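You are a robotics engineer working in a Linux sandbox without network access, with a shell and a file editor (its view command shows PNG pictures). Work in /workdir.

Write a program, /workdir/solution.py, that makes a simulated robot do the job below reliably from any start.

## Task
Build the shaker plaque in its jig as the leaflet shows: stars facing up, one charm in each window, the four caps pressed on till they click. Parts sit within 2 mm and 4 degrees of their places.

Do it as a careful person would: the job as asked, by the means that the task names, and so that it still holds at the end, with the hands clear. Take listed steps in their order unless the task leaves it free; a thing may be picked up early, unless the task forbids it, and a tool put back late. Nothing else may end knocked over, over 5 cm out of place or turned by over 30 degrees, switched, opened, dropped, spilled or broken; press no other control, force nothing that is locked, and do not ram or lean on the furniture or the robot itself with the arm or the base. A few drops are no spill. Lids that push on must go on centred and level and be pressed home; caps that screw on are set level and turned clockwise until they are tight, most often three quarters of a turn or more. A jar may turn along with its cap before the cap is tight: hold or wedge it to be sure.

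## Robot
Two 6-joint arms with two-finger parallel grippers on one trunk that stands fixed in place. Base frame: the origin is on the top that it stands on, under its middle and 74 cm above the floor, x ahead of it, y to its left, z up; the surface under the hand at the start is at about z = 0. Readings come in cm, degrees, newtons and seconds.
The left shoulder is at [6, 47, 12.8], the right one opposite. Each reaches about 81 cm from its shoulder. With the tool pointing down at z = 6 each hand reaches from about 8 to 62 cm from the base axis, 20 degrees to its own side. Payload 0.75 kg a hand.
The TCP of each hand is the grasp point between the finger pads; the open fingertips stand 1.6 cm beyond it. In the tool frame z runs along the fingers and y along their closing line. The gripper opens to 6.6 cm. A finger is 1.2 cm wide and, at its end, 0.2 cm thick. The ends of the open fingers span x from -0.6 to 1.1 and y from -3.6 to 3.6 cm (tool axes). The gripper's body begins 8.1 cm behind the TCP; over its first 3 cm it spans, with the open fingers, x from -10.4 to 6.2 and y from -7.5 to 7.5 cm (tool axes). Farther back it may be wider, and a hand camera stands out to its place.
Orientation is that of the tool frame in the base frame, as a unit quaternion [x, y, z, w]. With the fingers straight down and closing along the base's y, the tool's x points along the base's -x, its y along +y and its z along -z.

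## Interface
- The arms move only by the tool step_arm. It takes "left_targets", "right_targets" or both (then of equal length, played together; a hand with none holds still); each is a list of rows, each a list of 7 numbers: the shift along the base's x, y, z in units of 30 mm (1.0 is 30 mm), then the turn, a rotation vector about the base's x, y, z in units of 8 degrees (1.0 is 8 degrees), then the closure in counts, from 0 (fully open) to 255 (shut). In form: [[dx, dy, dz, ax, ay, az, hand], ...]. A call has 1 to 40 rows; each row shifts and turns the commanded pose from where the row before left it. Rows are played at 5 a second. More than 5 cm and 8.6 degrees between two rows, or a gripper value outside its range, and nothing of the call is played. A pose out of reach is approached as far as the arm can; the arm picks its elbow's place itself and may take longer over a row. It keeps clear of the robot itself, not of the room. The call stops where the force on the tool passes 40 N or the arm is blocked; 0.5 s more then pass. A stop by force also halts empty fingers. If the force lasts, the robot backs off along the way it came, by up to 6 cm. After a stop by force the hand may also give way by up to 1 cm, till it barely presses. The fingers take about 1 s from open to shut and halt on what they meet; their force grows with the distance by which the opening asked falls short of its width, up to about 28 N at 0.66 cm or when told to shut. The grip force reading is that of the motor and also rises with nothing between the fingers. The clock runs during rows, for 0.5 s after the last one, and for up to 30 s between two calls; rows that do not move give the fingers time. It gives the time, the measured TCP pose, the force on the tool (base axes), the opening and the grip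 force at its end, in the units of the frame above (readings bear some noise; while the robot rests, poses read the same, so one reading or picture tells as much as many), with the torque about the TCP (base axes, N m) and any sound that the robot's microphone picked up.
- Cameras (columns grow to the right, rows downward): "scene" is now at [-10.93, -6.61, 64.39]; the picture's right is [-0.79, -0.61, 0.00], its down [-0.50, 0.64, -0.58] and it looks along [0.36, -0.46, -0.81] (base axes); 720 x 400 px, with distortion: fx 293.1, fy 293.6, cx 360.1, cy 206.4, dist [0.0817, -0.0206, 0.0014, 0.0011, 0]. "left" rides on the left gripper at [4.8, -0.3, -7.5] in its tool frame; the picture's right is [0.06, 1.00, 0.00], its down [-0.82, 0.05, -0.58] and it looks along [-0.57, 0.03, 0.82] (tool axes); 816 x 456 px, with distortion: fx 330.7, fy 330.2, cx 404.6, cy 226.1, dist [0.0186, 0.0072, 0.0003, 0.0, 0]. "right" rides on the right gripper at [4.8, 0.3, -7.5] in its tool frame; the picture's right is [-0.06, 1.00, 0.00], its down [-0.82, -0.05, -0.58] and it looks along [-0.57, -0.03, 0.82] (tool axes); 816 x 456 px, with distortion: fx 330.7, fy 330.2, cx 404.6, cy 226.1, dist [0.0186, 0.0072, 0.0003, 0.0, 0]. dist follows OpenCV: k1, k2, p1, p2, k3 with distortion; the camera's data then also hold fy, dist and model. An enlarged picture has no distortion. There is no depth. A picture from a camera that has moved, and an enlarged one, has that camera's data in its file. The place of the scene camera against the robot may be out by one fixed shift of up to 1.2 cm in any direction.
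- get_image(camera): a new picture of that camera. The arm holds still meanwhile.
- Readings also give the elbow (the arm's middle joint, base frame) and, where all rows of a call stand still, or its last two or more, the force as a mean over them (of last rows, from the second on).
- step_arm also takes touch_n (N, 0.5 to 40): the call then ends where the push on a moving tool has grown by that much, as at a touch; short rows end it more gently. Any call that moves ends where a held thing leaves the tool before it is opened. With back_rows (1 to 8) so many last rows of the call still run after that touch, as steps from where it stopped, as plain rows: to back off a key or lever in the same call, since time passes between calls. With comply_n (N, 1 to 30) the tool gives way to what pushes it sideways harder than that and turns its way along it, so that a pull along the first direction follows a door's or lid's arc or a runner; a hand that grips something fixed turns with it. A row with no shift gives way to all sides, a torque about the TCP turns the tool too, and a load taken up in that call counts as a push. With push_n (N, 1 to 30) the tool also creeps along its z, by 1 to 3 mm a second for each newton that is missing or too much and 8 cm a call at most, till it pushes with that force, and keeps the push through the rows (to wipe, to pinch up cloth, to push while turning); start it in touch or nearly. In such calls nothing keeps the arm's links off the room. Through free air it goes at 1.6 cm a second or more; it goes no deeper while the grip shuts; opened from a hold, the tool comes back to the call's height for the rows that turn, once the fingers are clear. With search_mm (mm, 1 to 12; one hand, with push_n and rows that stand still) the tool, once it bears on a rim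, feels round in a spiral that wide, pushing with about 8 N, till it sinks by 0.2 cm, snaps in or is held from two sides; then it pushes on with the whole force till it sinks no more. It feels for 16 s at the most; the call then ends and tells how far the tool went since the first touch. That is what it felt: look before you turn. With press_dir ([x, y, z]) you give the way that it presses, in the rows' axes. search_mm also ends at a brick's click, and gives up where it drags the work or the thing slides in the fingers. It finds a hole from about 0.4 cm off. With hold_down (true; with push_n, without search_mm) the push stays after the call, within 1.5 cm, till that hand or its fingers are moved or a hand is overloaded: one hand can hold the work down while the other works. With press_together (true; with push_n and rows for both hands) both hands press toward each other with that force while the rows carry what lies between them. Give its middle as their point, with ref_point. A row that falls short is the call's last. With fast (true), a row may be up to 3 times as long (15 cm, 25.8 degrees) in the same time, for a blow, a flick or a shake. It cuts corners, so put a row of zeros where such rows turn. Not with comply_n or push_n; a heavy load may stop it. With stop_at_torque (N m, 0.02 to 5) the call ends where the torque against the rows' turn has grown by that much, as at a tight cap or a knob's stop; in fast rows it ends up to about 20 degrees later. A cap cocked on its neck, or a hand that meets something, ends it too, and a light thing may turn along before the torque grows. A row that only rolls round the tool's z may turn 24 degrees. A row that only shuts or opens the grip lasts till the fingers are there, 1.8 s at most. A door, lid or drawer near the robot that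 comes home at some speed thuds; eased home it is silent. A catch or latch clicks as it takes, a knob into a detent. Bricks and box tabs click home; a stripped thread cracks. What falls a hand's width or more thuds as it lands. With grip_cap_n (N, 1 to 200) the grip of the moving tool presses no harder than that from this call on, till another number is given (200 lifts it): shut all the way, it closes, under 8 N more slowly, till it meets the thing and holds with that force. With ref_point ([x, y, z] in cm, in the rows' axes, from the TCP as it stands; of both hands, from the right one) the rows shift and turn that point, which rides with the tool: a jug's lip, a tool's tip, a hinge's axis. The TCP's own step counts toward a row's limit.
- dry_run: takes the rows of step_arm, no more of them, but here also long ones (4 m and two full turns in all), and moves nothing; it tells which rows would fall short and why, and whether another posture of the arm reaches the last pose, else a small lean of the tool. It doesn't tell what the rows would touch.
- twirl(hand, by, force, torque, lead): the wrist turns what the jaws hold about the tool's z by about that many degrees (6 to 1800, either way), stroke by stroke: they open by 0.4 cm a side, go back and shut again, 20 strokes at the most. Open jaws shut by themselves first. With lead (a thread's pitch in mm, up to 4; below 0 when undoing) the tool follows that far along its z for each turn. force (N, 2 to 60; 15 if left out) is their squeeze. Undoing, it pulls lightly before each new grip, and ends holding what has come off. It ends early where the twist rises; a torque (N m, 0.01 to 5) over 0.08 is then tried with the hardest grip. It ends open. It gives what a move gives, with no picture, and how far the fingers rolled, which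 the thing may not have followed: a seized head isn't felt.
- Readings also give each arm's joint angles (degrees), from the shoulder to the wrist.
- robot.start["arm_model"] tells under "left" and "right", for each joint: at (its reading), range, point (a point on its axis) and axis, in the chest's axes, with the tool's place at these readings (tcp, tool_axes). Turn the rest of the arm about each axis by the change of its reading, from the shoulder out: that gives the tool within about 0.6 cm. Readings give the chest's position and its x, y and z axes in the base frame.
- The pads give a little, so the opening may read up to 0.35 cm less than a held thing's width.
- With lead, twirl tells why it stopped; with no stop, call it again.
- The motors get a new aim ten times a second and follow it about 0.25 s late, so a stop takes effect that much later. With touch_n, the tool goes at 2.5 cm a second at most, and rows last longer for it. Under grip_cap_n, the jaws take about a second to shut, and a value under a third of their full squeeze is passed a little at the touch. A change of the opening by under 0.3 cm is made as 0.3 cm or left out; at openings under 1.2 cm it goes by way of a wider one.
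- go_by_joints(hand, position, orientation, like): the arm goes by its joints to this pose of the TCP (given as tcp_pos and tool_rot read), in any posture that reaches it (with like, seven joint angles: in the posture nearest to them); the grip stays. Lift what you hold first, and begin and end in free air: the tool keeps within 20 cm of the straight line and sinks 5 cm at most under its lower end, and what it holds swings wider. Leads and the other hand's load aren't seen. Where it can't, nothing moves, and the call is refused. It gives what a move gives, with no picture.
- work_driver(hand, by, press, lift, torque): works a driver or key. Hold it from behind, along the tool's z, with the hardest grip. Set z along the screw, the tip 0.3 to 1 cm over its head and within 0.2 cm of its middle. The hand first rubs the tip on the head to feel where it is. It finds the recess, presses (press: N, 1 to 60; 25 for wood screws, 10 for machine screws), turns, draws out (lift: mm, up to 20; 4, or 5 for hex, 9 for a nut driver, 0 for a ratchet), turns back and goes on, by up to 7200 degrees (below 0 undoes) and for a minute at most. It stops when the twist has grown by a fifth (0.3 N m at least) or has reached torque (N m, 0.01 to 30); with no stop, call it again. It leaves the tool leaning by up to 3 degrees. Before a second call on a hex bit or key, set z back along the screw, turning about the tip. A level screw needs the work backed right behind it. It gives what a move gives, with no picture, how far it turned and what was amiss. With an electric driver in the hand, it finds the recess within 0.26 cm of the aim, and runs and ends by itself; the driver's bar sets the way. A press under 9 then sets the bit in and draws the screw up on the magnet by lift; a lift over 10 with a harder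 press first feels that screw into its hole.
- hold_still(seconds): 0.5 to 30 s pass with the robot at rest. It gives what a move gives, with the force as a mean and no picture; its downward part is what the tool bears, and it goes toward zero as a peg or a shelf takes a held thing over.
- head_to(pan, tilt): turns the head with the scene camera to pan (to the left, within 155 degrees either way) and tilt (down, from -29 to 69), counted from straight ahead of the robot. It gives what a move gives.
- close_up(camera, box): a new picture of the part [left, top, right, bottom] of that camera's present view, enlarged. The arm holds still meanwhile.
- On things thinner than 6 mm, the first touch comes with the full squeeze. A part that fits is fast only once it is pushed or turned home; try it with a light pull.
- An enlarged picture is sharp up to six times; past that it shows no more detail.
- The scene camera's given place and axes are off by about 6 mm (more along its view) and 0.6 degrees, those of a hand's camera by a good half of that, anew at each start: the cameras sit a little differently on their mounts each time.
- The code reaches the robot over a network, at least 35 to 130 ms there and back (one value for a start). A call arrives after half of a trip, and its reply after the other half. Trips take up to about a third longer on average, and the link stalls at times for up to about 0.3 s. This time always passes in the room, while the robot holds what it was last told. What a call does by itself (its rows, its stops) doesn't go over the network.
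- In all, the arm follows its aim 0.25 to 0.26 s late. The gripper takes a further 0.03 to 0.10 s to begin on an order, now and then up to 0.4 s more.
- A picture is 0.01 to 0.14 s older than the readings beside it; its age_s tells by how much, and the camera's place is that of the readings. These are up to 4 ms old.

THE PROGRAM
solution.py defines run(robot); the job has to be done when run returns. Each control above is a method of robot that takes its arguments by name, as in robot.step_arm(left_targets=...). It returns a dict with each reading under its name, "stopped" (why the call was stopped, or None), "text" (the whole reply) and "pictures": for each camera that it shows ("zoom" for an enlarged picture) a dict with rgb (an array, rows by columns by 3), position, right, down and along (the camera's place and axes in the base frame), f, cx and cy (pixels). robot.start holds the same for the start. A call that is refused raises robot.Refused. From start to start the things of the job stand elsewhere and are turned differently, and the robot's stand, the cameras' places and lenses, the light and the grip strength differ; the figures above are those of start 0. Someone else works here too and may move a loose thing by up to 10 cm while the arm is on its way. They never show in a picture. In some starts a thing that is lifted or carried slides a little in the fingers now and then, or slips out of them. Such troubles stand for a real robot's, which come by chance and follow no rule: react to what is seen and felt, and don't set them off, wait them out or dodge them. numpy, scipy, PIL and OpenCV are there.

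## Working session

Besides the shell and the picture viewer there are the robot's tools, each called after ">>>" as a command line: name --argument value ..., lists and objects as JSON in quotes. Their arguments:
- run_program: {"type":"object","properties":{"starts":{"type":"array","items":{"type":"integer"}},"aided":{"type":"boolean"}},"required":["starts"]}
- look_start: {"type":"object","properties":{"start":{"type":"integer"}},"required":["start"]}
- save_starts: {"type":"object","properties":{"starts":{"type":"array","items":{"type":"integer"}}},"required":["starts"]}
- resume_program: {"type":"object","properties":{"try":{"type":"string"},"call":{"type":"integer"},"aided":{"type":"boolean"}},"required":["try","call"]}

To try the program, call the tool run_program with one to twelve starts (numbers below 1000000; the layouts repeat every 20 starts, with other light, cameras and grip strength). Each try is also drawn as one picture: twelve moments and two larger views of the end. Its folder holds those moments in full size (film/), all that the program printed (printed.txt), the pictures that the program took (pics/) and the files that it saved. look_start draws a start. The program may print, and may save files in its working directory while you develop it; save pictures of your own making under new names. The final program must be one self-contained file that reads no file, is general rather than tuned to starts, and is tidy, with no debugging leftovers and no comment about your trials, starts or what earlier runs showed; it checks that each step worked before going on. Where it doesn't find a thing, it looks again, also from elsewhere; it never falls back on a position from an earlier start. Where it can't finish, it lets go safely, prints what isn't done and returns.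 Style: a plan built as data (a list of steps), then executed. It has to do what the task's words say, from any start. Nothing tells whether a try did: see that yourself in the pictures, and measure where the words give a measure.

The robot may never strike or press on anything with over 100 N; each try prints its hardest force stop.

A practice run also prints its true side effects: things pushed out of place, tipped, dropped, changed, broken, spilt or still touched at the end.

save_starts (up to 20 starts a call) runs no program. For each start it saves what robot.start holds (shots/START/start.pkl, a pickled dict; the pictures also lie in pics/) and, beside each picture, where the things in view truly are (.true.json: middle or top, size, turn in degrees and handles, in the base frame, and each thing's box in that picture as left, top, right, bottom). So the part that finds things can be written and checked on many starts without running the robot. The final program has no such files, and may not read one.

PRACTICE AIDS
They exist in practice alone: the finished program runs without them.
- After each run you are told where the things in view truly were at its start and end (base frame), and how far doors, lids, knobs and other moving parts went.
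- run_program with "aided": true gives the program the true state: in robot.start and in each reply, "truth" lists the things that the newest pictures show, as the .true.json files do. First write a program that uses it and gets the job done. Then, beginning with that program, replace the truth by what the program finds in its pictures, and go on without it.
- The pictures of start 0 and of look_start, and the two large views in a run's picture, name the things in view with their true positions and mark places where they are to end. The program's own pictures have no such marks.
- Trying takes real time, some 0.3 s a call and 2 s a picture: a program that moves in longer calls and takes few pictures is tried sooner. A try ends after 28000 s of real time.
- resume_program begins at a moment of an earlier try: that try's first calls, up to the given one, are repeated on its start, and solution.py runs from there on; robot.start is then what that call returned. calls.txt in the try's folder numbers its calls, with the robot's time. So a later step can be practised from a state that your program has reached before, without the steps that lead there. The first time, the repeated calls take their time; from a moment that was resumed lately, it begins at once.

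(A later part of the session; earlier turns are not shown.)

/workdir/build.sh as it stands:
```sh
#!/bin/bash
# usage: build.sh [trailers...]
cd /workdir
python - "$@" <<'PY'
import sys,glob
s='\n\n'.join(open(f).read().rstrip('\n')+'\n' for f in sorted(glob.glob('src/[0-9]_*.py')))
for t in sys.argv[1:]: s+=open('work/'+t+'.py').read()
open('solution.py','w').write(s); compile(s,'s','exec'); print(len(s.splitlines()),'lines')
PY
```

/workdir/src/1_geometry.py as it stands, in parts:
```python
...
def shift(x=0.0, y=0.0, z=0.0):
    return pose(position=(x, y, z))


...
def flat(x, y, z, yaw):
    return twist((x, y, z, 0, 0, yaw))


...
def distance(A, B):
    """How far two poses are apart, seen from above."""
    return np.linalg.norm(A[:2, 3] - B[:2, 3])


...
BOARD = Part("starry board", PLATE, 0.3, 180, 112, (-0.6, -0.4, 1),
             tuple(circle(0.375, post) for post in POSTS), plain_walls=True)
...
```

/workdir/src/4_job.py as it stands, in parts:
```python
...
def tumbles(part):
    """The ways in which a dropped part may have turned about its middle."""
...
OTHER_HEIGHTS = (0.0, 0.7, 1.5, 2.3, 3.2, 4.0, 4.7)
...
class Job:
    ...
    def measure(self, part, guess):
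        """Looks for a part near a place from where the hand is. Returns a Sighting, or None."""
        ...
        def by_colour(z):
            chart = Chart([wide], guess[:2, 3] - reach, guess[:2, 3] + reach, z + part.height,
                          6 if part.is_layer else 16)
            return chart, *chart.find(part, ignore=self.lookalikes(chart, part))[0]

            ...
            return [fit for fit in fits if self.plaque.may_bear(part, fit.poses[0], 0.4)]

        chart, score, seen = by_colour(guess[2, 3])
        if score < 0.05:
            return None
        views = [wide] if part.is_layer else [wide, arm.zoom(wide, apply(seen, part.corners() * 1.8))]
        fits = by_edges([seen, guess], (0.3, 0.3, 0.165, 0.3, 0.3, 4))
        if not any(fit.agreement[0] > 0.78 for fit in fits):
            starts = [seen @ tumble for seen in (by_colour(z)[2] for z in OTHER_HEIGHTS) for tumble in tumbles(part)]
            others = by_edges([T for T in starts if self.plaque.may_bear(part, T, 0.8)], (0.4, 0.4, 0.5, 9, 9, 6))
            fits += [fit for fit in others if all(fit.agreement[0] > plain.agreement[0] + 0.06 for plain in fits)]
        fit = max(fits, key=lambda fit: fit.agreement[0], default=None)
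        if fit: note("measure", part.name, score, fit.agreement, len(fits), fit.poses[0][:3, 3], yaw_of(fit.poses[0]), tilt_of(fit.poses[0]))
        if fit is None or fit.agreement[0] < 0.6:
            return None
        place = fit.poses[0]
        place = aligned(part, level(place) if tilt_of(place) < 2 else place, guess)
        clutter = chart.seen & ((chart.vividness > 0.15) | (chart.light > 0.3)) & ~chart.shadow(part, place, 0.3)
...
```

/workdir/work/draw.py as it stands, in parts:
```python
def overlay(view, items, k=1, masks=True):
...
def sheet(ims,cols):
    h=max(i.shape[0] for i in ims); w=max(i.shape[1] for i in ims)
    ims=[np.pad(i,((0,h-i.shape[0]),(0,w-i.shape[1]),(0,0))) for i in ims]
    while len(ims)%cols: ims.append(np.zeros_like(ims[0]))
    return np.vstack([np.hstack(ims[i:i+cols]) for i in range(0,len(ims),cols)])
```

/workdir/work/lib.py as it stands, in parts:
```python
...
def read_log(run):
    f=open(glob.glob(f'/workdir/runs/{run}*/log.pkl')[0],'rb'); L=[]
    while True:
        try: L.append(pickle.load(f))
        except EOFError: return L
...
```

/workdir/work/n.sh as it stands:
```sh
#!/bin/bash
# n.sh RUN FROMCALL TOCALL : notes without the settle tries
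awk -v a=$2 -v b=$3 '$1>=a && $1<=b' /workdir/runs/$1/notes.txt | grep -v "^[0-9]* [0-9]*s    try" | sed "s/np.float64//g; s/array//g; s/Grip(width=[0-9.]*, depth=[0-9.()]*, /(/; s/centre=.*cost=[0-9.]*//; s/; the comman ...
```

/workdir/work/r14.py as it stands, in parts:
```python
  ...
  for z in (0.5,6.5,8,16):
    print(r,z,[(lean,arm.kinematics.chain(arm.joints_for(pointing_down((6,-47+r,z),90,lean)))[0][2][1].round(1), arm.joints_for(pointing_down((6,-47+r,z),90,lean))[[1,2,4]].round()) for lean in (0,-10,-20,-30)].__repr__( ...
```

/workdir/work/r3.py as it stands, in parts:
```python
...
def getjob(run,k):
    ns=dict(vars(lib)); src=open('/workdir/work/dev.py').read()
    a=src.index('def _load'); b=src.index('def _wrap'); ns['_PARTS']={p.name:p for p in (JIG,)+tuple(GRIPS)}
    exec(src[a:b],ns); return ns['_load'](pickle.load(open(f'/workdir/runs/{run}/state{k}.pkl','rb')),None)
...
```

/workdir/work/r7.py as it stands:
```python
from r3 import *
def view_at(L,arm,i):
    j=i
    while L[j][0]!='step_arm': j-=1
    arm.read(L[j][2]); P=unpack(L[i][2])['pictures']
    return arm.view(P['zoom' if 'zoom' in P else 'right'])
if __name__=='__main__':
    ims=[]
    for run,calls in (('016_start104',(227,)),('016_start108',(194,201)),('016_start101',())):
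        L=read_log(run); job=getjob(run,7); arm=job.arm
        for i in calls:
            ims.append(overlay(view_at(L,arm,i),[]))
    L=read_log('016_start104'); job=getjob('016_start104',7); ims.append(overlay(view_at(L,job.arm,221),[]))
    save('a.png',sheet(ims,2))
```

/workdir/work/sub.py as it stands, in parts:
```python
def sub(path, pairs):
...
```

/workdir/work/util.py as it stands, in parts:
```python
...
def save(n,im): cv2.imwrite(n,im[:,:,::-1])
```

View /workdir/work/a.png

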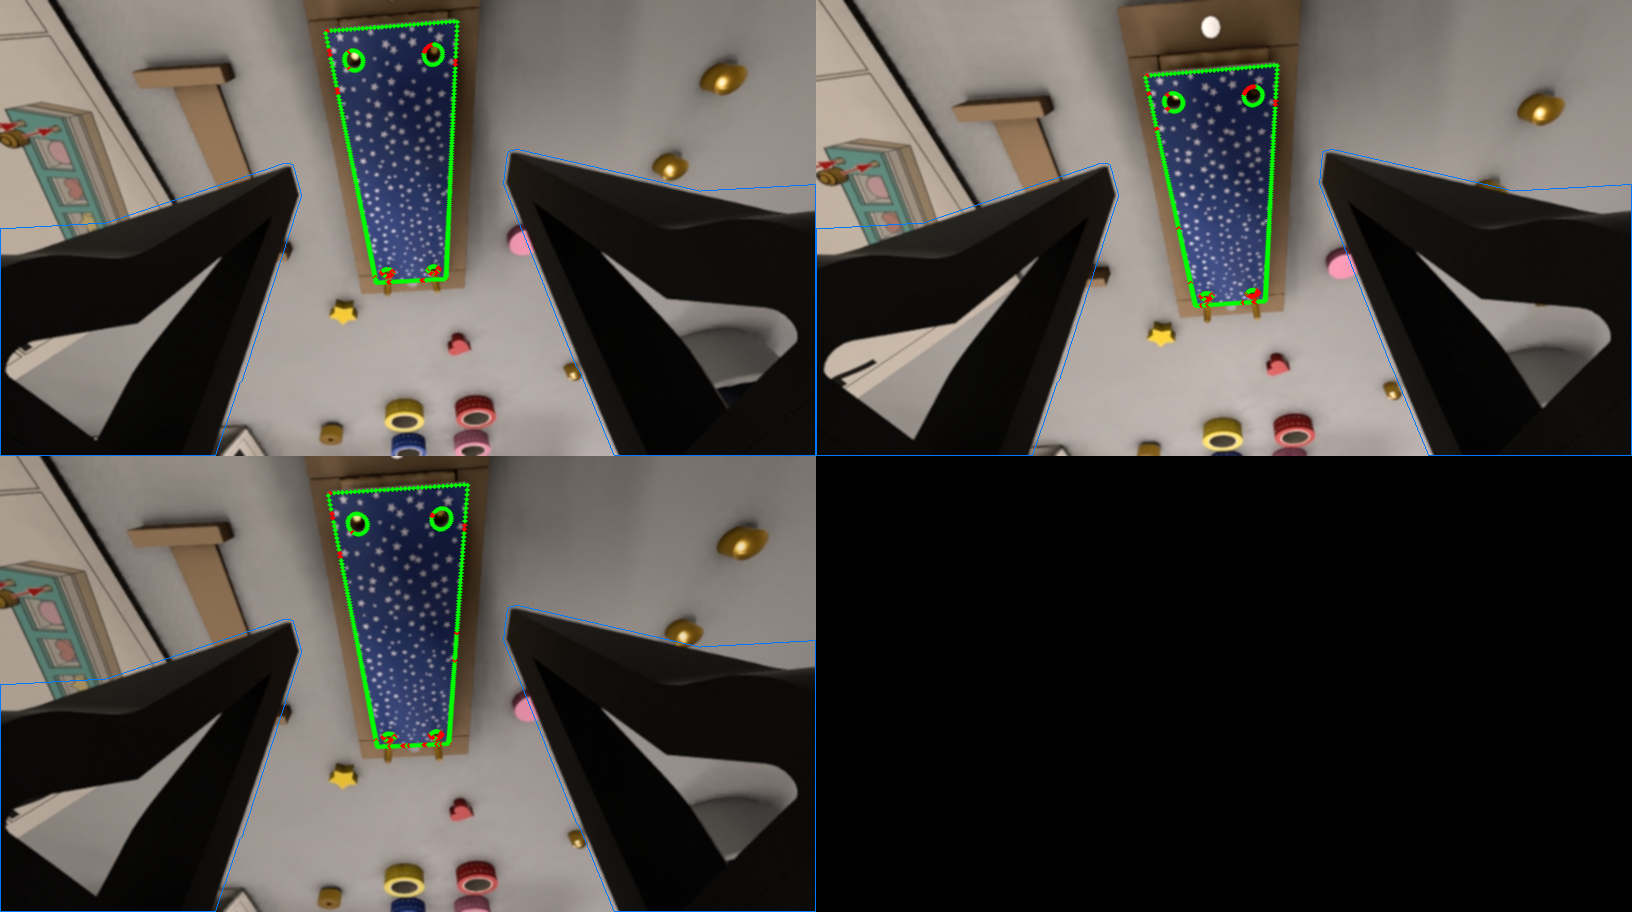

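```bash
cd /workdir/work; grep -n "INJECTED heart" ../runs/017_start1003/notes.txt; grep -n "measure heart\|truth" ../runs/017_start1003/notes.txt | sed "s/np.float64//g; s/array//g; s/  */ /g" | cut -c1-150 | sed -n 1,60p; cat sub.py
```

```text
128:195 330s INJECTED heart charm [ 28.83 -23.74   5.88] 0.00
60:88 151s truth (([ 22. , -40.7, 1.6]), {'tilt': 6})
63:91 156s truth (([ 22. , -40.7, 1.6]), {'tilt': 6})
119:179 297s measure heart charm 0.93 [0.97] 2 [25.24 1.35 0.09] -116.07 0.04
121:183 299s measure heart charm 0.92 [0.96] 2 [25.24 1.31 0.06] -116.04 0.03
132:203 338s measure heart charm 0.72 [0.46] 7 [ 28.75 -24.02 3.82] 41.52 10.34
133:203 338s truth (([ 27.3, -23.4, 3.5]), {'tilt': 90})
136:209 347s measure heart charm 0.64 [0.41] 30 [ 28.76 -24.4 2.53] -0.29 20.18
137:209 347s truth (([ 27.3, -23.4, 3.5]), {'tilt': 90})
140:220 361s measure heart charm 0.66 [0.42] 31 [ 28.37 -24.24 4. ] 135.55 18.37
141:220 361s truth (([ 27.3, -23.4, 3.5]), {'tilt': 90})
143:224 369s measure heart charm 0.39 [0.22] 2 [23.02 4.99 -0. ] -0.36 0.01
144:224 369s truth (([ 27.3, -23.4, 3.5]), {'tilt': 90})
146:228 374s measure heart charm 0.42 [0.25] 2 [21.48 5.94 -0. ] -56.12 0.01
147:228 374s truth (([ 27.3, -23.4, 3.5]), {'tilt': 90})
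150:234 386s measure heart charm 0.60 [0.39] 33 [ 28.57 -24.63 3.24] 4.67 24.01
151:234 386s truth (([ 27.3, -23.4, 3.5]), {'tilt': 90})
154:240 394s measure heart charm 0.66 [0.4] 31 [ 28.4 -24.25 3.99] 135.46 20.56
155:240 394s truth (([ 27.3, -23.4, 3.5]), {'tilt': 90})
158:246 405s measure heart charm 0.60 [0.44] 32 [ 28.52 -23.85 3.86] 48.43 18.42
159:246 405s truth (([ 27.3, -23.4, 3.5]), {'tilt': 90})
162:252 414s measure heart charm 0.42 [0.24] 2 [22.6 5.03 -0.02] 127.37 0.01
163:252 414s truth (([ 27.3, -23.4, 3.5]), {'tilt': 90})
166:258 424s measure heart charm 0.43 [0.22] 2 [23.41 4.99 0.03] 7.24 0.01
167:258 424s truth (([ 27.3, -23.4, 3.5]), {'tilt': 90})
170:264 436s measure heart charm 0.67 [0.42] 34 [ 28.69 -23.75 4.01] 147.14 26.49
171:264 436s truth (([ 27.3, -23.4, 3.5]), {'tilt': 90})
175:273 461s measure heart charm 0.57 [0.42] 34 [ 28.56 -24.41 3.17] 7.32 18.98
176:273 461s truth (([ 27.3, -23.4, 3.5]), {'tilt': 90})
179:279 471s measure heart charm 0.58 [0.38] 32 [ 28.63 -24.36 3.19] 14.54 20.78
180:279 471s truth (([ 27.3, -23.4, 3.5]), {'tilt': 90})
185:293 489s measure heart charm 0.67 [0.39] 31 [ 28.41 -24.25 3.96] 135.81 16.85
186:293 489s truth (([ 27.3, -23.4, 3.5]), {'tilt': 90})
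188:297 497s measure heart charm 0.40 [0.19] 2 [23.04 4.97 -0.01] 0.22 0.00
189:297 497s truth (([ 27.3, -23.4, 3.5]), {'tilt': 90})
191:301 502s measure heart charm 0.42 [0.24] 2 [21.5 5.95 0.01] -55.64 0.01
192:301 502s truth (([ 27.3, -23.4, 3.5]), {'tilt': 90})
195:307 514s measure heart charm 0.59 [0.37] 31 [ 28.33 -23.72 4.18] 151.06 24.44
196:307 514s truth (([ 27.3, -23.4, 3.5]), {'tilt': 90})
199:313 523s measure heart charm 0.64 [0.43] 33 [ 28.47 -23.72 4.02] 148.54 24.30
200:313 523s truth (([ 27.3, -23.4, 3.5]), {'tilt': 90})
203:319 534s measure heart charm 0.61 [0.36] 33 [ 28.36 -24.28 2.11] -3.19 24.68
204:319 534s truth (([ 27.3, -23.4, 3.5]), {'tilt': 90})
207:325 543s measure heart charm 0.42 [0.21] 2 [22.55 5.05 0. ] 127.51 0.01
208:325 543s truth (([ 27.3, -23.4, 3.5]), {'tilt': 90})
211:331 554s measure heart charm 0.43 [0.23] 2 [24.33 5.13 -0. ] -105.41 0.01
212:331 554s truth (([ 27.3, -23.4, 3.5]), {'tilt': 90})
215:337 566s measure heart charm 0.66 [0.38] 30 [ 28.71 -24.31 3.13] 16.73 20.83
216:337 566s truth (([ 27.3, -23.4, 3.5]), {'tilt': 90})
220:346 590s measure heart charm 0.58 [0.43] 33 [ 28.04 -24.47 4.08] 25.07 23.19
221:346 590s truth (([ 27.3, -23.4, 3.5]), {'tilt': 90})
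224:352 601s measure heart charm 0.58 [0.46] 33 [ 28.41 -24.03 3.94] 41.88 18.68
225:352 601s truth (([ 27.3, -23.4, 3.5]), {'tilt': 90})
230:366 618s measure heart charm 0.66 [0.52] 29 [ 28.65 -23.7 4.16] 55.95 20.81
231:366 618s truth (([ 27.3, -23.4, 3.5]), {'tilt': 90})
233:370 626s measure heart charm 0.40 [0.22] 2 [23.01 5.02 0. ] 0.47 0.00
234:370 626s truth (([ 27.3, -23.4, 3.5]), {'tilt': 90})
236:374 631s measure heart charm 0.42 [0.23] 2 [21.43 6.04 0.02] -64.71 0.01
237:374 631s truth (([ 27.3, -23.4, 3.5]), {'tilt': 90})
240:380 643s measure heart charm 0.61 [0.4] 33 [ 28.33 -24.47 3.03] -3.77 21.10
241:380 643s truth (([ 27.3, -23.4, 3.5]), {'tilt': 90})
def sub(path, pairs):
    s=open(path).read()
    for a,b in pairs:
        if isinstance(a,tuple):
            i=s.index(a[0]); j=s.index(a[1],i); s=s[:i]+b+s[j:]
        else:
            assert a in s,a; s=s.replace(a,b)
    open(path,'w').write(s)
```

```bash
cd /workdir/work; cat > q2.py <<'E'
from r7 import *
run='017_start1003'; L=read_log(run); job=getjob(run,6); arm=job.arm
ims=[overlay(view_at(L,arm,i),[])[::2,::2] for i in (202,203,209,220,246,224)]
save('a.png',sheet(ims,3))
E
python q2.py
```

```text
(no output)
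```

View /workdir/work/a.png

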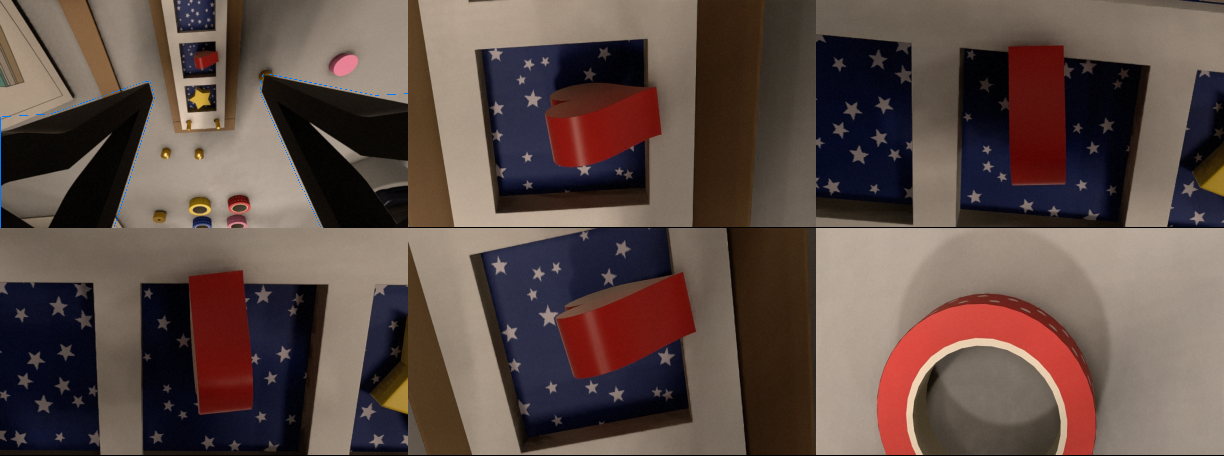

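```bash
cd /workdir/work; python - <<'E'
from sub import sub
sub('../src/4_job.py',[("""            starts = [seen @ tumble for seen in (by_colour(z)[2] for z in OTHER_HEIGHTS) for tumble in tumbles(part)]
""","""            places = [by_colour(z)[2] for z in OTHER_HEIGHTS]
            if part.is_layer and distance(guess, self.plaque.back) < 4:
                places += [self.plaque.back @ shift(z=z) for z in OTHER_HEIGHTS]
            starts = [place @ tumble for place in places for tumble in tumbles(part)]
""")])
E
cat > q1.py <<'E'
from r7 import *
import time
VERBOSE[0]=True
run='017_start1014'; L=read_log(run); job=getjob(run,3); arm=job.arm
job.plaque.back=job.plaque.jig@flat(0,0,0,0)
for i,g in ((56,(27.71,-24.34,4.7)),(74,(27.85,-25.74,4.2)),(92,(27.77,-24.33,3.82))):
    v=view_at(L,arm,i); arm.look=lambda: v
    t=time.time(); s=job.measure(BOARD,flat(*g,90)); print(time.time()-t)
E
python q1.py
```

```text
0 measure starry board 0.72 [0.85] 47 [ 27.84 -24.42   3.47] 89.79 9.31
3.47986102104187
0 measure starry board 0.72 [0.79] 43 [ 27.82 -24.55   3.45] -89.94 10.40
3.530816078186035
0 measure starry board 0.75 [0.86] 39 [ 27.81 -24.36   3.44] 89.61 10.17
3.476870059967041
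```

```bash
cd /workdir; echo '{"from":1000,"layer":(0,12,90),"charm":(0,15,85),"cap":(1,20,110)}' > work/inject.txt; ./build.sh dev inject
```

```text
1822 lines
```

>>> run_program --starts '[22,31,1005,1020]' --aided true

```text
start 22: the program ran to its end; ended at 815 s after 518 calls; force stops 0; side effects: none; picture: runs/018_start22/film.png
truly, at the start (base frame, cm): starry backing board middle [38.9, -23.2, 1.6], turned -90.0 degrees; thick spacer frame middle [20.9, -43.7, 1.9], turned -90.0 degrees; clear pane middle [29.9, -43.7, 1.6], turned -90.0 degrees; teal front frame middle [38.9, -43.7, 1.6], turned -90.0 degrees; yellow star charm middle [10.7, -24.2, 0.5], turned 39.0 degrees; red heart charm middle [10.6, -7.3, 0.5], turned -79.0 degrees; pink disc charm middle [3.1, -17.3, 0.5], turned -138.0 degrees; brass press cap middle [11.8, -18.6, 0.7], turned 8.0 degrees; brass press cap middle [41.0, -0.3, 0.7], turned -76.0 degrees; brass press cap middle [35.1, -9.9, 0.7], turned -35.0 degrees; brass press cap middle [20.6, -22.0, 0.7], turned -6.0 degrees; keeper bar middle [38.9, 49.8, 0.5], turned -90.0 degrees; orange dotty washi roll middle [29.9, 44.3, 0.8], turned 127.0 degrees; plaque back middle [27.9, -23.2, 2.8], turned -90.0 degrees; shaker plaque leaflet middle [54.9, -39.4, 13.3], turned -85.0 degrees; washi stand leaflet middle [58.3, 29.8, 13.3], turned -90.0 degrees
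truly, at the end (base frame, cm): starry backing board middle [27.9, -23.3, 2.2], turned -90.0 degrees; thick spacer frame middle [27.8, -23.3, 2.8], turned -90.0 degrees; clear pane middle [27.9, -23.2, 3.5], turned -90.0 degrees; teal front frame middle [27.9, -23.2, 3.8], turned -90.0 degrees; yellow star charm middle [27.6, -19.3, 2.8], turned 55.0 degrees; red heart charm middle [27.7, -23.4, 2.8], turned -90.0 degrees; pink disc charm middle [27.7, -27.4, 2.8], turned -138.0 degrees; brass press cap middle [26.3, -30.2, 4.7], turned 6.0 degrees; brass press cap middle [29.5, -30.2, 4.7], turned -76.0 degrees; brass press cap middle [29.5, -16.4, 4.7], turned -35.0 degrees; brass press cap middle [26.3, -16.4, 4.7], turned -6.0 degrees; keeper bar middle [38.9, 49.8, 0.5], turned -90.0 degrees; orange dotty washi roll middle [29.9, 44.3, 0.8], turned 127.0 degrees; teal dotty washi roll middle [29.9, 52.3, 0.8], turned -122.0 degrees; washi stand leaflet middle [58.3, 29.8, 13.3], turned -90.0 degrees; green dotty washi roll middle [21.9, 44.3, 0.8], turned -159.0 degrees
The plaque is built.

start 31: the program ran to its end; ended at 808 s after 475 calls; force stops 0; side effects: none; picture: runs/018_start31/film.png
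truly, at the start (base frame, cm): starry backing board middle [38.7, -23.6, 1.6], turned -98.0 degrees; thick spacer frame middle [20.9, -43.8, 1.9], turned -90.0 degrees; clear pane middle [29.4, -43.3, 1.6], turned -85.0 degrees; teal front frame middle [39.6, -44.6, 1.6], turned -89.0 degrees; yellow star charm middle [28.6, 1.2, 0.5], turned 176.0 degrees; red heart charm middle [18.2, -5.7, 0.5], turned -74.0 degrees; pink disc charm middle [7.3, -31.4, 0.5], turned 94.0 degrees; brass press cap middle [45.3, -21.9, 0.7], turned -153.0 degrees; brass press cap middle [14.1, -4.4, 0.7], turned -72.0 degrees; brass press cap middle [43.5, -9.3, 0.7], turned 120.0 degrees; brass press cap middle [20.1, -16.8, 0.7], turned -57.0 degrees; keeper bar middle [38.9, 49.7, 0.5], turned -90.0 degrees; orange dotty washi roll middle [29.9, 44.3, 0.8], turned 127.0 degrees; teal dotty washi roll middle [29.9, 52.2, 0.8], turned -122.0 degrees; washi stand leaflet middle [58.3, 29.8, 13.3], turned -90.0 degrees; green dotty washi roll middle [21.9, 44.3, 0.8], turned -159.0 degrees
truly, at the end (base frame, cm): starry backing board middle [27.8, -23.4, 2.2], turned -90.0 degrees; thick spacer frame middle [27.8, -23.4, 2.8], turned -90.0 degrees; clear pane middle [27.9, -23.2, 3.5], turned -90.0 degrees; teal front frame middle [27.8, -23.2, 3.8], turned -90.0 degrees; yellow star charm middle [27.9, -19.4, 2.8], turned -163.0 degrees; red heart charm middle [27.8, -23.3, 2.8], turned -91.0 degrees; pink disc charm middle [27.7, -27.4, 2.8], turned 94.0 degrees; brass press cap middle [29.4, -16.4, 4.7], turned -153.0 degrees; brass press cap middle [26.2, -30.2, 4.7], turned -73.0 degrees; brass press cap middle [29.4, -30.2, 4.7], turned 120.0 degrees; brass press cap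 middle [26.2, -16.4, 4.7], turned -56.0 degrees; keeper bar middle [38.9, 49.7, 0.5], turned -90.0 degrees; orange dotty washi roll middle [29.9, 44.3, 0.8], turned 127.0 degrees; teal dotty washi roll middle [29.9, 52.2, 0.8], turned -122.0 degrees; washi stand leaflet middle [58.3, 29.8, 13.3], turned -90.0 degrees; green dotty washi roll middle [21.9, 44.3, 0.8], turned -159.0 degrees
The plaque is built.

start 1005: the program ran to its end; ended at 1259 s after 704 calls; force stops 0; side effects: none; picture: runs/018_start1005/film.png
truly, at the start (base frame, cm): starry backing board middle [39.2, -23.2, 1.6], turned -83.0 degrees; thick spacer frame middle [20.9, -43.8, 1.9], turned -90.0 degrees; clear pane middle [29.8, -44.2, 1.6], turned -93.0 degrees; teal front frame middle [39.7, -44.2, 1.6], turned -92.0 degrees; yellow star charm middle [38.7, -11.0, 0.5], turned -28.0 degrees; red heart charm middle [19.0, -4.4, 0.5], turned -120.0 degrees; pink disc charm middle [15.0, -32.1, 0.5], turned -120.0 degrees; brass press cap middle [19.7, -24.0, 0.7], turned 117.0 degrees; brass press cap middle [13.4, -16.1, 0.7], turned -62.0 degrees; brass press cap middle [33.6, -11.0, 0.7], turned -50.0 degrees; brass press cap middle [25.2, 1.9, 0.7], turned -76.0 degrees; keeper bar middle [38.9, 49.7, 0.5], turned -90.0 degrees; orange dotty washi roll middle [29.9, 44.3, 0.8], turned 127.0 degrees; teal dotty washi roll middle [29.9, 52.2, 0.8], turned -122.0 degrees; washi stand leaflet middle [58.3, 29.8, 13.3], turned -90.0 degrees; green dotty washi roll middle [21.9, 44.3, 0.8], turned -159.0 degrees
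truly, at the end (base frame, cm): starry backing board middle [28.0, -23.2, 2.2], turned -91.0 degrees; thick spacer frame middle [27.9, -23.3, 2.8], turned -90.0 degrees; clear pane middle [27.9, -23.1, 3.5], turned -90.0 degrees; teal front frame middle [27.9, -23.1, 3.8], turned -90.0 degrees; yellow star charm middle [27.9, -19.1, 2.8], turned -18.0 degrees; red heart charm middle [27.8, -23.3, 2.8], turned -90.0 degrees; pink disc charm middle [27.8, -27.3, 2.8], turned -122.0 degrees; brass press cap middle [26.4, -16.3, 4.7], turned 121.0 degrees; brass press cap middle [13.4, -16.1, 0.7], turned -62.0 degrees; brass press cap middle [30.9, -3.1, 0.7], turned 156.0 degrees; brass press cap middle [25.2, 1.9, 0.7], turned -76.0 degrees; keeper bar middle [38.9, 49.7, 0.5], turned -90.0 degrees; orange dotty washi roll middle [29.9, 44.3, 0.8], turned 127.0 degrees; teal dotty washi roll middle [29.9, 52.2, 0.8], turned -122.0 degrees; washi stand leaflet middle [58.3, 29.8, 13.3], turned -90.0 degrees; green dotty washi roll middle [21.9, 44.3, 0.8], turned -159.0 degrees
Setback: the disc charm is not where it should be
Setback: injected slip
Setback: injected slip
Setback: the arm stopped: stopped in row 7 (right hand): the held thing left the tool; the commanded pose is now the measured one
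Setback: the fingers did not take hold of the cap
Setback: the cap did not go over the post
Setback: the cap did not go over the post
Setback: the cap did not go over the post
Not done: press on cap 2; press on cap 3; press on cap 4.

start 1020: the program ran to its end; ended at 945 s after 534 calls; force stops 3, the hardest at 51 N; side effects: none; picture: runs/018_start1020/film.png
truly, at the start (base frame, cm): starry backing board middle [38.2, -23.7, 1.6], turned -93.0 degrees; thick spacer frame middle [20.9, -43.7, 1.9], turned -90.0 degrees; clear pane middle [30.2, -43.4, 1.6], turned -95.0 degrees; teal front frame middle [39.2, -43.5, 1.6], turned -86.0 degrees; yellow star charm middle [44.6, -19.6, 0.5], turned -59.0 degrees; red heart charm middle [18.5, -8.8, 0.5], turned -78.0 degrees; pink disc charm middle [35.9, -10.8, 0.5], turned 73.0 degrees; brass press cap middle [40.2, -12.4, 0.7], turned -60.0 degrees; brass press cap middle [19.6, -29.6, 0.7], turned 78.0 degrees; brass press cap middle [34.1, -6.2, 0.7], turned 103.0 degrees; brass press cap middle [26.2, -1.0, 0.7], turned 68.0 degrees; keeper bar middle [38.9, 49.8, 0.5], turned -90.0 degrees; orange dotty washi roll middle [29.9, 44.3, 0.8], turned 127.0 degrees; plaque back middle [27.9, -23.2, 2.8], turned -90.0 degrees; washi stand leaflet middle [58.3, 29.8, 13.3], turned -90.0 degrees; iron stand base middle [28.9, 29.8, 5.1], turned -90.0 degrees
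truly, at the end (base frame, cm): starry backing board middle [27.6, -23.3, 2.6], turned -90.0 degrees; thick spacer frame middle [27.6, -23.3, 3.2], turned -90.0 degrees; clear pane middle [27.7, -23.1, 3.9], turned -90.0 degrees; teal front frame middle [27.8, -23.1, 4.2], turned -90.0 degrees; yellow star charm middle [28.0, -19.2, 3.1], turned -90.0 degrees; red heart charm middle [28.0, -23.1, 3.1], turned -90.0 degrees; pink disc charm middle [27.9, -27.3, 3.1], turned 74.0 degrees; brass press cap middle [40.2, -12.4, 0.7], turned -60.0 degrees; brass press cap middle [26.4, -16.3, 5.4], turned 64.0 degrees; brass press cap middle [32.7, -25.3, 0.7], turned -124.0 degrees; brass press cap middle [26.2, -1.0, 0.7], turned 68.0 degrees; keeper bar middle [38.9, 49.8, 0.5], turned -90.0 degrees; orange dotty washi roll middle [29.9, 44.3, 0.8], turned 127.0 degrees; teal dotty washi roll middle [29.9, 52.3, 0.8], turned -122.0 degrees; washi stand leaflet middle [58.3, 29.8, 13.3], turned -90.0 degrees; green dotty washi roll middle [21.9, 44.3, 0.8], turned -159.0 degrees
Setback: injected slip
Setback: injected slip
Setback: something is in the way of the hand
Setback: the arm stopped: stopped in row 4 (right hand): the force on the tool passed its limit at 50 N (the readings are from after the stop); the commanded pose is now the measured one
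Setback: the arm stopped: stopped in row 2 (right hand): the force on the tool passed its limit at 51 N (the readings are from after the stop); the commanded pose is now the measured one
Setback: the arm stopped: stopped in row 3 (right hand): the force on the tool passed its limit at 50 N (the readings are from after the stop); the commanded pose is now the measured one
Setback: something is in the way of the hand
Not done: press on cap 2; press on cap 3; press on cap 4.
```

```bash
cd /workdir; grep -n "=====" runs/018_start1005/notes.txt | cut -c1-60 | tail -14; a=$(grep "===== 10" runs/018_start1005/notes.txt | head -1 | cut -d' ' -f1); work/n.sh 018_start1005 $a 800 170
```

```text
66:94 161s ===== 5 put_in star charm t 160.80
92:135 234s ===== 6 put_in heart charm t 234.00
114:170 294s ===== 7 put_in disc charm t 293.90
121:182 308s ===== 7 put_in disc charm t 308.00
146:227 372s ===== 8 lay clear pane t 372.10
168:261 430s ===== 9 lay teal front frame t 429.90
195:301 506s ===== 10 cap_post 0 t 505.50
219:344 576s ===== 10 cap_post 0 t 576.50
252:397 669s ===== 11 cap_post 1 t 668.90
268:425 712s ===== 11 cap_post 1 t 712.20
284:448 751s ===== 11 cap_post 1 t 751.00
297:466 783s ===== 11 cap_post 1 t 782.60
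341:538 918s ===== 11 cap_post 1 t 917.60
384:610 1051s ===== 11 cap_post 1 t 1051.10
301 506s measure teal front frame 0.74 [0.98] 2 [ 28.04 -23.11 3.59] 90.20 0.10
301 506s laid [ 0.08 0.08 -0.04 -0.06 -0. -0.02]
301 506s tint -0.76776433
301 506s ===== 10 cap_post 0 t 505.50
302 506s grip 60.00 0.00 1.44 cost 0.08 clash 0
305 509s measure cap 0.92 [1.] 2 [ 19.79 -23.93 0.04] -0.20 0.04
306 509s grip 60.00 0.00 1.44 cost 0.81 clash 0
309 512s measure cap 0.89 [1.] 2 [ 19.78 -23.88 0.02] 0.39 0.02
313 523s at grip [ 0.03 -0.04 0.02 0.27 -0.05 -0.24]
314 526s shut 1.34 33.10 [-0.01 -0.11 -0.04 0.05 0.09 -0.24]
319 531s in hand cap [0.98] [-0.03 -0.02 -0.01 0.08 0.2 -0. ] 1.34
321 531s seated [0.93] [-0.14 0.01 -0.07 -0.03 -0.01 -0.1 ]
321 531s post [1.] [ 0.04 -0.04 -0. 0. 0. 0. ]
325 539s in hand cap [0.96] [-0. -0. 0. 0.01 0.1 0. ] 1.34
326 542s entered 0.03 [-0.02 -0.06 -0.33 -0.5 0.13 0.04] [ 0. -1.2 0.7] (([ 26.3, -16.3, 5. ]), {'tilt': 0})
328 542s in hand cap [1.] [-0. -0. 0.01 0.04 -0.04 0. ] 1.34
329 544s press 5 [ 26.23 -16.38 4.29] [ 0.3 -0.3 5.7] 0
330 545s press 10 [ 26.23 -16.39 4.27] [ 1. 2.1 10.9] 0
332 549s INJECTED cap [ 26.21 -16.37 4.05] 1.35
332 549s SETBACK injected slip
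334 550s set down [31. -3.25 0.21] 60.00 0.00 0.19
344 576s ===== 10 cap_post 0 t 576.50
345 576s grip 60.00 0.00 1.44 cost 0.29 clash 0
348 578s measure cap 0.91 [0.98] 2 [31.12 -3.02 -0.02] 0.77 0.05
349 578s grip 60.00 0.00 1.44 cost 0.30 clash 0
352 581s measure cap 0.88 [1.] 2 [31.09 -3. -0.06] 0.59 0.03
356 593s at grip [-0.02 -0.05 -0.01 -0.05 0.09 -0. ]
357 595s shut 1.35 30.90 [-0.04 -0.08 -0.04 -0.05 0.09 -0.01]
362 601s in hand cap [1.] [-0.02 -0.02 0.04 -0.03 0.13 -0. ] 1.35
364 601s seated [0.92] [ 0.02 -0.1 -0.07 0. -0.02 -0.04]
364 601s post [0.98] [ 0.03 0.07 0. -0. 0. 0. ]
375 633s in hand cap [0.94] [-0. -0. 0. 0.03 0.1 0. ] 1.35
377 637s entered 0.03 [-0.03 -0.04 -0.33 -0.33 0.29 -0.04] [ 0.1 -0.4 0.9] (([ 26.3, -16.4, 5. ]), {'tilt': 0})
379 637s in hand cap [1.] [-0. -0. 0. 0.06 0.02 -0. ] 1.35
380 639s press 5 [ 26.26 -16.45 4.27] [-1. -1.2 7.5] 0
381 640s press 10 [ 26.26 -16.45 4.26] [ 0.2 0.8 12.9] 0
387 648s measure cap 0.72 [0.95] 2 [ 26.29 -16.38 4.21] 0.93 0.02
393 662s press 8 [ 26.29 -16.62 5.4 ] [-0.9 -1.4 10.1] 0
394 663s SOUND snap
394 663s press 14 [ 26.28 -16.58 5.29] [-0.2 0.7 16.1] 1
397 669s cap 1 (([ 26.2, -16.4, 4.7]), {'tilt': 0})
397 669s ===== 11 cap_post 1 t 668.90
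398 669s grip 60.00 0.00 1.44 cost 7.12 clash 0
401 672s measure cap 0.91 [1.] 2 [ 33.68 -10.93 -0.01] -0.01 0.04
402 672s grip 60.00 0.00 1.44 cost 7.46 clash 0
405 674s measure cap 0.89 [1.] 2 [ 33.67 -10.95 -0.04] 0.37 0.03
409 686s at grip [ 0.01 -0.19 -0.01 -0.07 0.32 -0.05]
410 688s shut 1.33 32.40 [ 0.02 -0.2 -0.02 -0.07 0.32 0.04]
415 693s in hand cap [0.99] [-0.02 -0.02 0.02 -0.17 -0.11 0. ] 1.33
417 693s seated [0.88] [ 0.06 -0.09 -0.05 -0. -0.02 0. ]
417 693s post [0.94] [ 0.03 0.06 0. -0. 0. -0. ]
421 706s INJECTED cap [ 29.82 -16.75 5.72] 0.00
421 706s SETBACK injected slip
425 712s ===== 11 cap_post 1 t 712.20
426 712s grip 45.19 0.00 1.44 cost 6.63 clash 0.55
429 714s measure cap 0.08 [0.42] 4 [ 31.06 -20.43 2.03] -0.53 90.80
429 714s truth (([ 26.2, -16.4, 4.7]), {'tilt': 0})
431 721s spot cap [(0.77, [39.1, -19.2], 0), (0.62, [30.5, 9.2], 0), (0.55, [14.1, -16.1], 0)]
432 721s grip 45.00 0.00 1.44 cost 5.01 clash 0
435 725s measure cap 0.74 [0.92] 3 [ 38.42 -19.58 0.93] -55.11 91.79
435 725s truth (([ 38.8, -19.2, 1.1]), {'tilt': 90})
436 725s grip 37.94 10.00 1.44 cost 413.99 clash 0
439 729s measure cap 0.71 [0.95] 1 [ 38.38 -19.55 0.96] -52.00 91.79
439 729s truth (([ 38.8, -19.2, 1.1]), {'tilt': 90})
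443 741s at grip [ 0.16 0.21 0.79 0.56 -0.19 0.44]
444 743s STOPPED stopped in row 7 (right hand): the held thing left the tool
444 743s SETBACK the arm stopped: stopped in row 7 (right hand): the held thing left the tool
448 751s ===== 11 cap_post 1 t 751.00
449 751s grip 38.00 0.00 1.44 cost 2.32 clash 0
452 753s measure cap 0.80 [0.99] 18 [ 37.69 -19.01 0.93] -46.37 88.93
452 753s truth (([ 38.1, -18.6, 1.1]), {'tilt': 88})
453 753s grip 41.74 20.00 1.44 cost 355.26 clash 0
456 757s measure cap 0.83 [1.] 1 [ 37.63 -19.06 1.1 ] -48.27 88.91
456 757s truth (([ 38.1, -18.6, 1.1]), {'tilt': 88})
461 773s at grip [ 0.18 0.2 0.71 0.86 -0.39 0.07]
462 775s shut 0.00 26.60 [-0.28 0.68 0.74 1.03 -0.27 0.55]
462 775s SETBACK the fingers did not take hold of the cap
466 783s ===== 11 cap_post 1 t 782.60
467 783s grip 41.76 0.00 1.44 cost 0.27 clash 0
470 785s measure cap 0.47 [0.83] 16 [ 35.39 -16.56 0.3 ] 0.86 0.32
470 785s truth (([ 35.3, -16.6, 0.7]), {'tilt': 180})
471 785s grip -3.24 0.00 1.44 cost 49.29 clash 0
474 790s measure cap 0.83 [1.] 2 [ 35.35 -16.47 0.24] 0.38 0.14
479 806s at grip [-0.15 0.02 -0.08 0.03 0.11 -0.03]
480 808s shut 1.34 32.80 [-0.19 -0.01 -0.08 -0.07 0.34 0.2 ]
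485 813s in hand cap [0.99] [-0.11 0.01 -0.02 -0.64 0.13 0.01] 1.34
487 813s seated [0.95] [-0.03 -0.13 -0.04 0.01 -0.18 0.01]
487 813s post [1.] [ 0.05 0.08 0. -0. 0. -0. ]
493 828s in hand cap [0.89] [ 0. -0. -0.01 -0.09 -0.08 -0. ] 1.34
494 831s entered 0.64 [ 0.1 0.07 0.29 0.24 -0.33 0.05] [-2.3 -3. 13.1] (([ 29.6, -16.4, 5.4]), {'tilt': 180})
499 837s in hand cap [0.93] [ 0. 0. 0.02 -0.01 0.11 -0. ] 1.34
501 837s seated [0.94] [-0.06 -0.11 -0.04 0.01 -0.18 -0.05]
501 837s post [1.] [ 0.07 -0.02 -0. 0. 0. -0. ]
508 855s in hand cap [0.97] [-0. -0. -0.01 0.06 -0.09 -0. ] 1.34
509 858s entered 0.65 [ 0.09 0.13 0.3 0.54 -0.43 0.15] [-2. -2. 13.4] (([ 29.5, -16.3, 5.4]), {'tilt': 179})
514 864s in hand cap [0.93] [ 0. 0. 0.01 0.04 0.09 -0. ] 1.34
516 864s seated [0.97] [-0.09 -0.08 -0.06 0.03 -0.14 -0.01]
516 864s post [0.93] [-0.03 -0.05 -0. 0. -0. -0. ]
522 878s in hand cap [0.93] [-0. -0. -0.01 0.1 -0.05 0. ] 1.34
523 882s entered 0.67 [ 0.16 0.12 0.32 0.4 -0.25 -0.18] [-2.7 -4.5 14.5] (([ 29.5, -16.2, 5.4]), {'tilt': 179})
524 885s SETBACK the cap did not go over the post
526 887s set down [31. -3.25 0.2 ] 0.00 0.00 0.50
538 918s ===== 11 cap_post 1 t 917.60
539 918s grip 60.00 0.00 1.44 cost 0.29 clash 0
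542 922s measure cap 0.93 [0.94] 2 [31.17 -3.44 0.25] 0.54 0.03
543 922s grip 60.00 0.00 1.44 cost 0.01 clash 0
546 924s measure cap 0.83 [0.98] 2 [31.15 -3.44 0.22] 0.69 0.06
552 943s at grip [-0.05 -0.14 -0. -0.3 0.07 -0.06]
553 945s shut 1.33 30.70 [-0.04 -0.13 -0. -0.3 0.07 -0.06]
558 951s in hand cap [0.98] [-0.01 -0. -0.02 -0.17 -0.14 0. ] 1.33
560 951s seated [0.81] [-0. -0.04 -0.08 -0.01 -0. -0.09]
560 951s post [0.96] [ 0.02 0.06 0. -0. 0. 0. ]
564 958s in hand cap [0.96] [-0. -0. 0. 0.02 0.02 0. ] 1.33
565 961s entered 0.68 [ 0.04 0.1 0.33 0.33 0.32 -0.34] [-3. -3.3 13.4] (([ 29.6, -16.3, 5.4]), {'tilt': 179})
570 967s in hand cap [1.] [ 0. 0. 0.01 -0.04 0.07 -0. ] 1.33
572 967s seated [0.81] [-0.02 -0.03 -0.07 -0.01 -0.01 -0.18]
572 967s post [0.48] [ 0.07 0.01 -0. -0. 0. -0. ]
579 985s in hand cap [0.94] [-0.01 -0. -0.02 0.04 -0. 0. ] 1.33
580 988s entered 0.65 [ 0.08 0.06 0.3 0.42 -0.22 -0.35] [-1.2 -2.9 12.2] (([ 29.6, -16.2, 5.4]), {'tilt': 179})
585 994s in hand cap [1.] [ 0.01 0.01 0.01 -0.11 0.06 0. ] 1.33
587 994s seated [0.76] [-0.02 -0.01 -0.05 -0.01 -0. -0.13]
587 994s post [0.44] [-0.01 -0.06 -0. 0. -0. -0. ]
595 1016s in hand cap [0.93] [ 0.01 -0.01 -0. 0.07 -0.04 0. ] 1.33
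596 1019s entered 0.64 [ 0.1 0.11 0.29 0.22 -0.17 0.07] [-3. -2.6 11.5] (([ 29.6, -16.2, 5.4]), {'tilt': 180})
597 1022s SETBACK the cap did not go over the post
599 1024s set down [31. -3.25 0.27] 60.00 0.00 0.15
610 1051s ===== 11 cap_post 1 t 1051.10
611 1051s grip 60.00 0.00 1.44 cost 0.29 clash 0
614 1053s measure cap 0.93 [0.95] 2 [31.15 -3.2 0.24] 0.35 0.03
615 1053s grip 60.00 0.00 1.44 cost 0.17 clash 0
618 1055s measure cap 0.80 [0.99] 2 [31.14 -3.22 0.21] 0.42 0.06
624 1072s at grip [-0.03 0.03 0.01 -0.15 0.03 0.1 ]
625 1074s shut 1.34 33.00 [-0.12 -0.11 -0.17 -0.67 0.26 0.1 ]
630 1080s in hand cap [1.] [-0. -0.01 0.03 -0.3 -0.33 0.01] 1.34
632 1080s seated [0.75] [-0.07 -0.03 -0.01 -0.01 0.01 -0.1 ]
632 1080s post [1.] [ 0.06 0.03 -0. -0. 0. 0. ]
644 1115s in hand cap [0.97] [-0. 0.01 0.01 0.07 0.04 0. ] 1.34
645 1118s entered 0.59 [ 0.09 0.08 0.24 0.34 -0.07 -0.1 ] [-2.1 -3.6 11. ] (([ 29.6, -16.2, 5.4]), {'tilt': 179})
650 1124s in hand cap [1.] [ 0. 0. -0. -0.05 0.06 -0. ] 1.34
652 1124s seated [0.74] [-0.02 -0.01 -0.06 -0. -0.01 -0.12]
652 1124s post [0.44] [-0. -0.05 -0. 0. -0. 0. ]
667 1170s in hand cap [0.99] [-0.01 0. -0. 0.07 0.03 0. ] 1.34
668 1173s entered 0.65 [ 0.06 0.09 0.3 0.49 -0.17 -0.26] [-1.5 -3.2 10.7] (([ 29.6, -16.2, 5.4]), {'tilt': 179})
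673 1178s in hand cap [1.] [ 0.01 0.01 0.01 -0.04 0.05 -0. ] 1.34
675 1178s seated [0.79] [-0.05 0.02 -0.07 -0.01 -0.01 -0.09]
675 1178s post [0.4] [ 0.01 -0. -0. 0. 0. 0. ]
688 1217s in hand cap [0.97] [-0. -0.01 -0.01 0.03 0.03 0. ] 1.34
689 1220s entered 0.67 [ 0.05 0.1 0.32 0.14 -0.16 0.15] [-2.1 -2.8 14.6] (([ 29.6, -16.2, 5.4]), {'tilt': 180})
690 1224s SETBACK the cap did not go over the post
692 1226s set down [31. -3.25 0.1 ] 60.00 0.00 0.59
```

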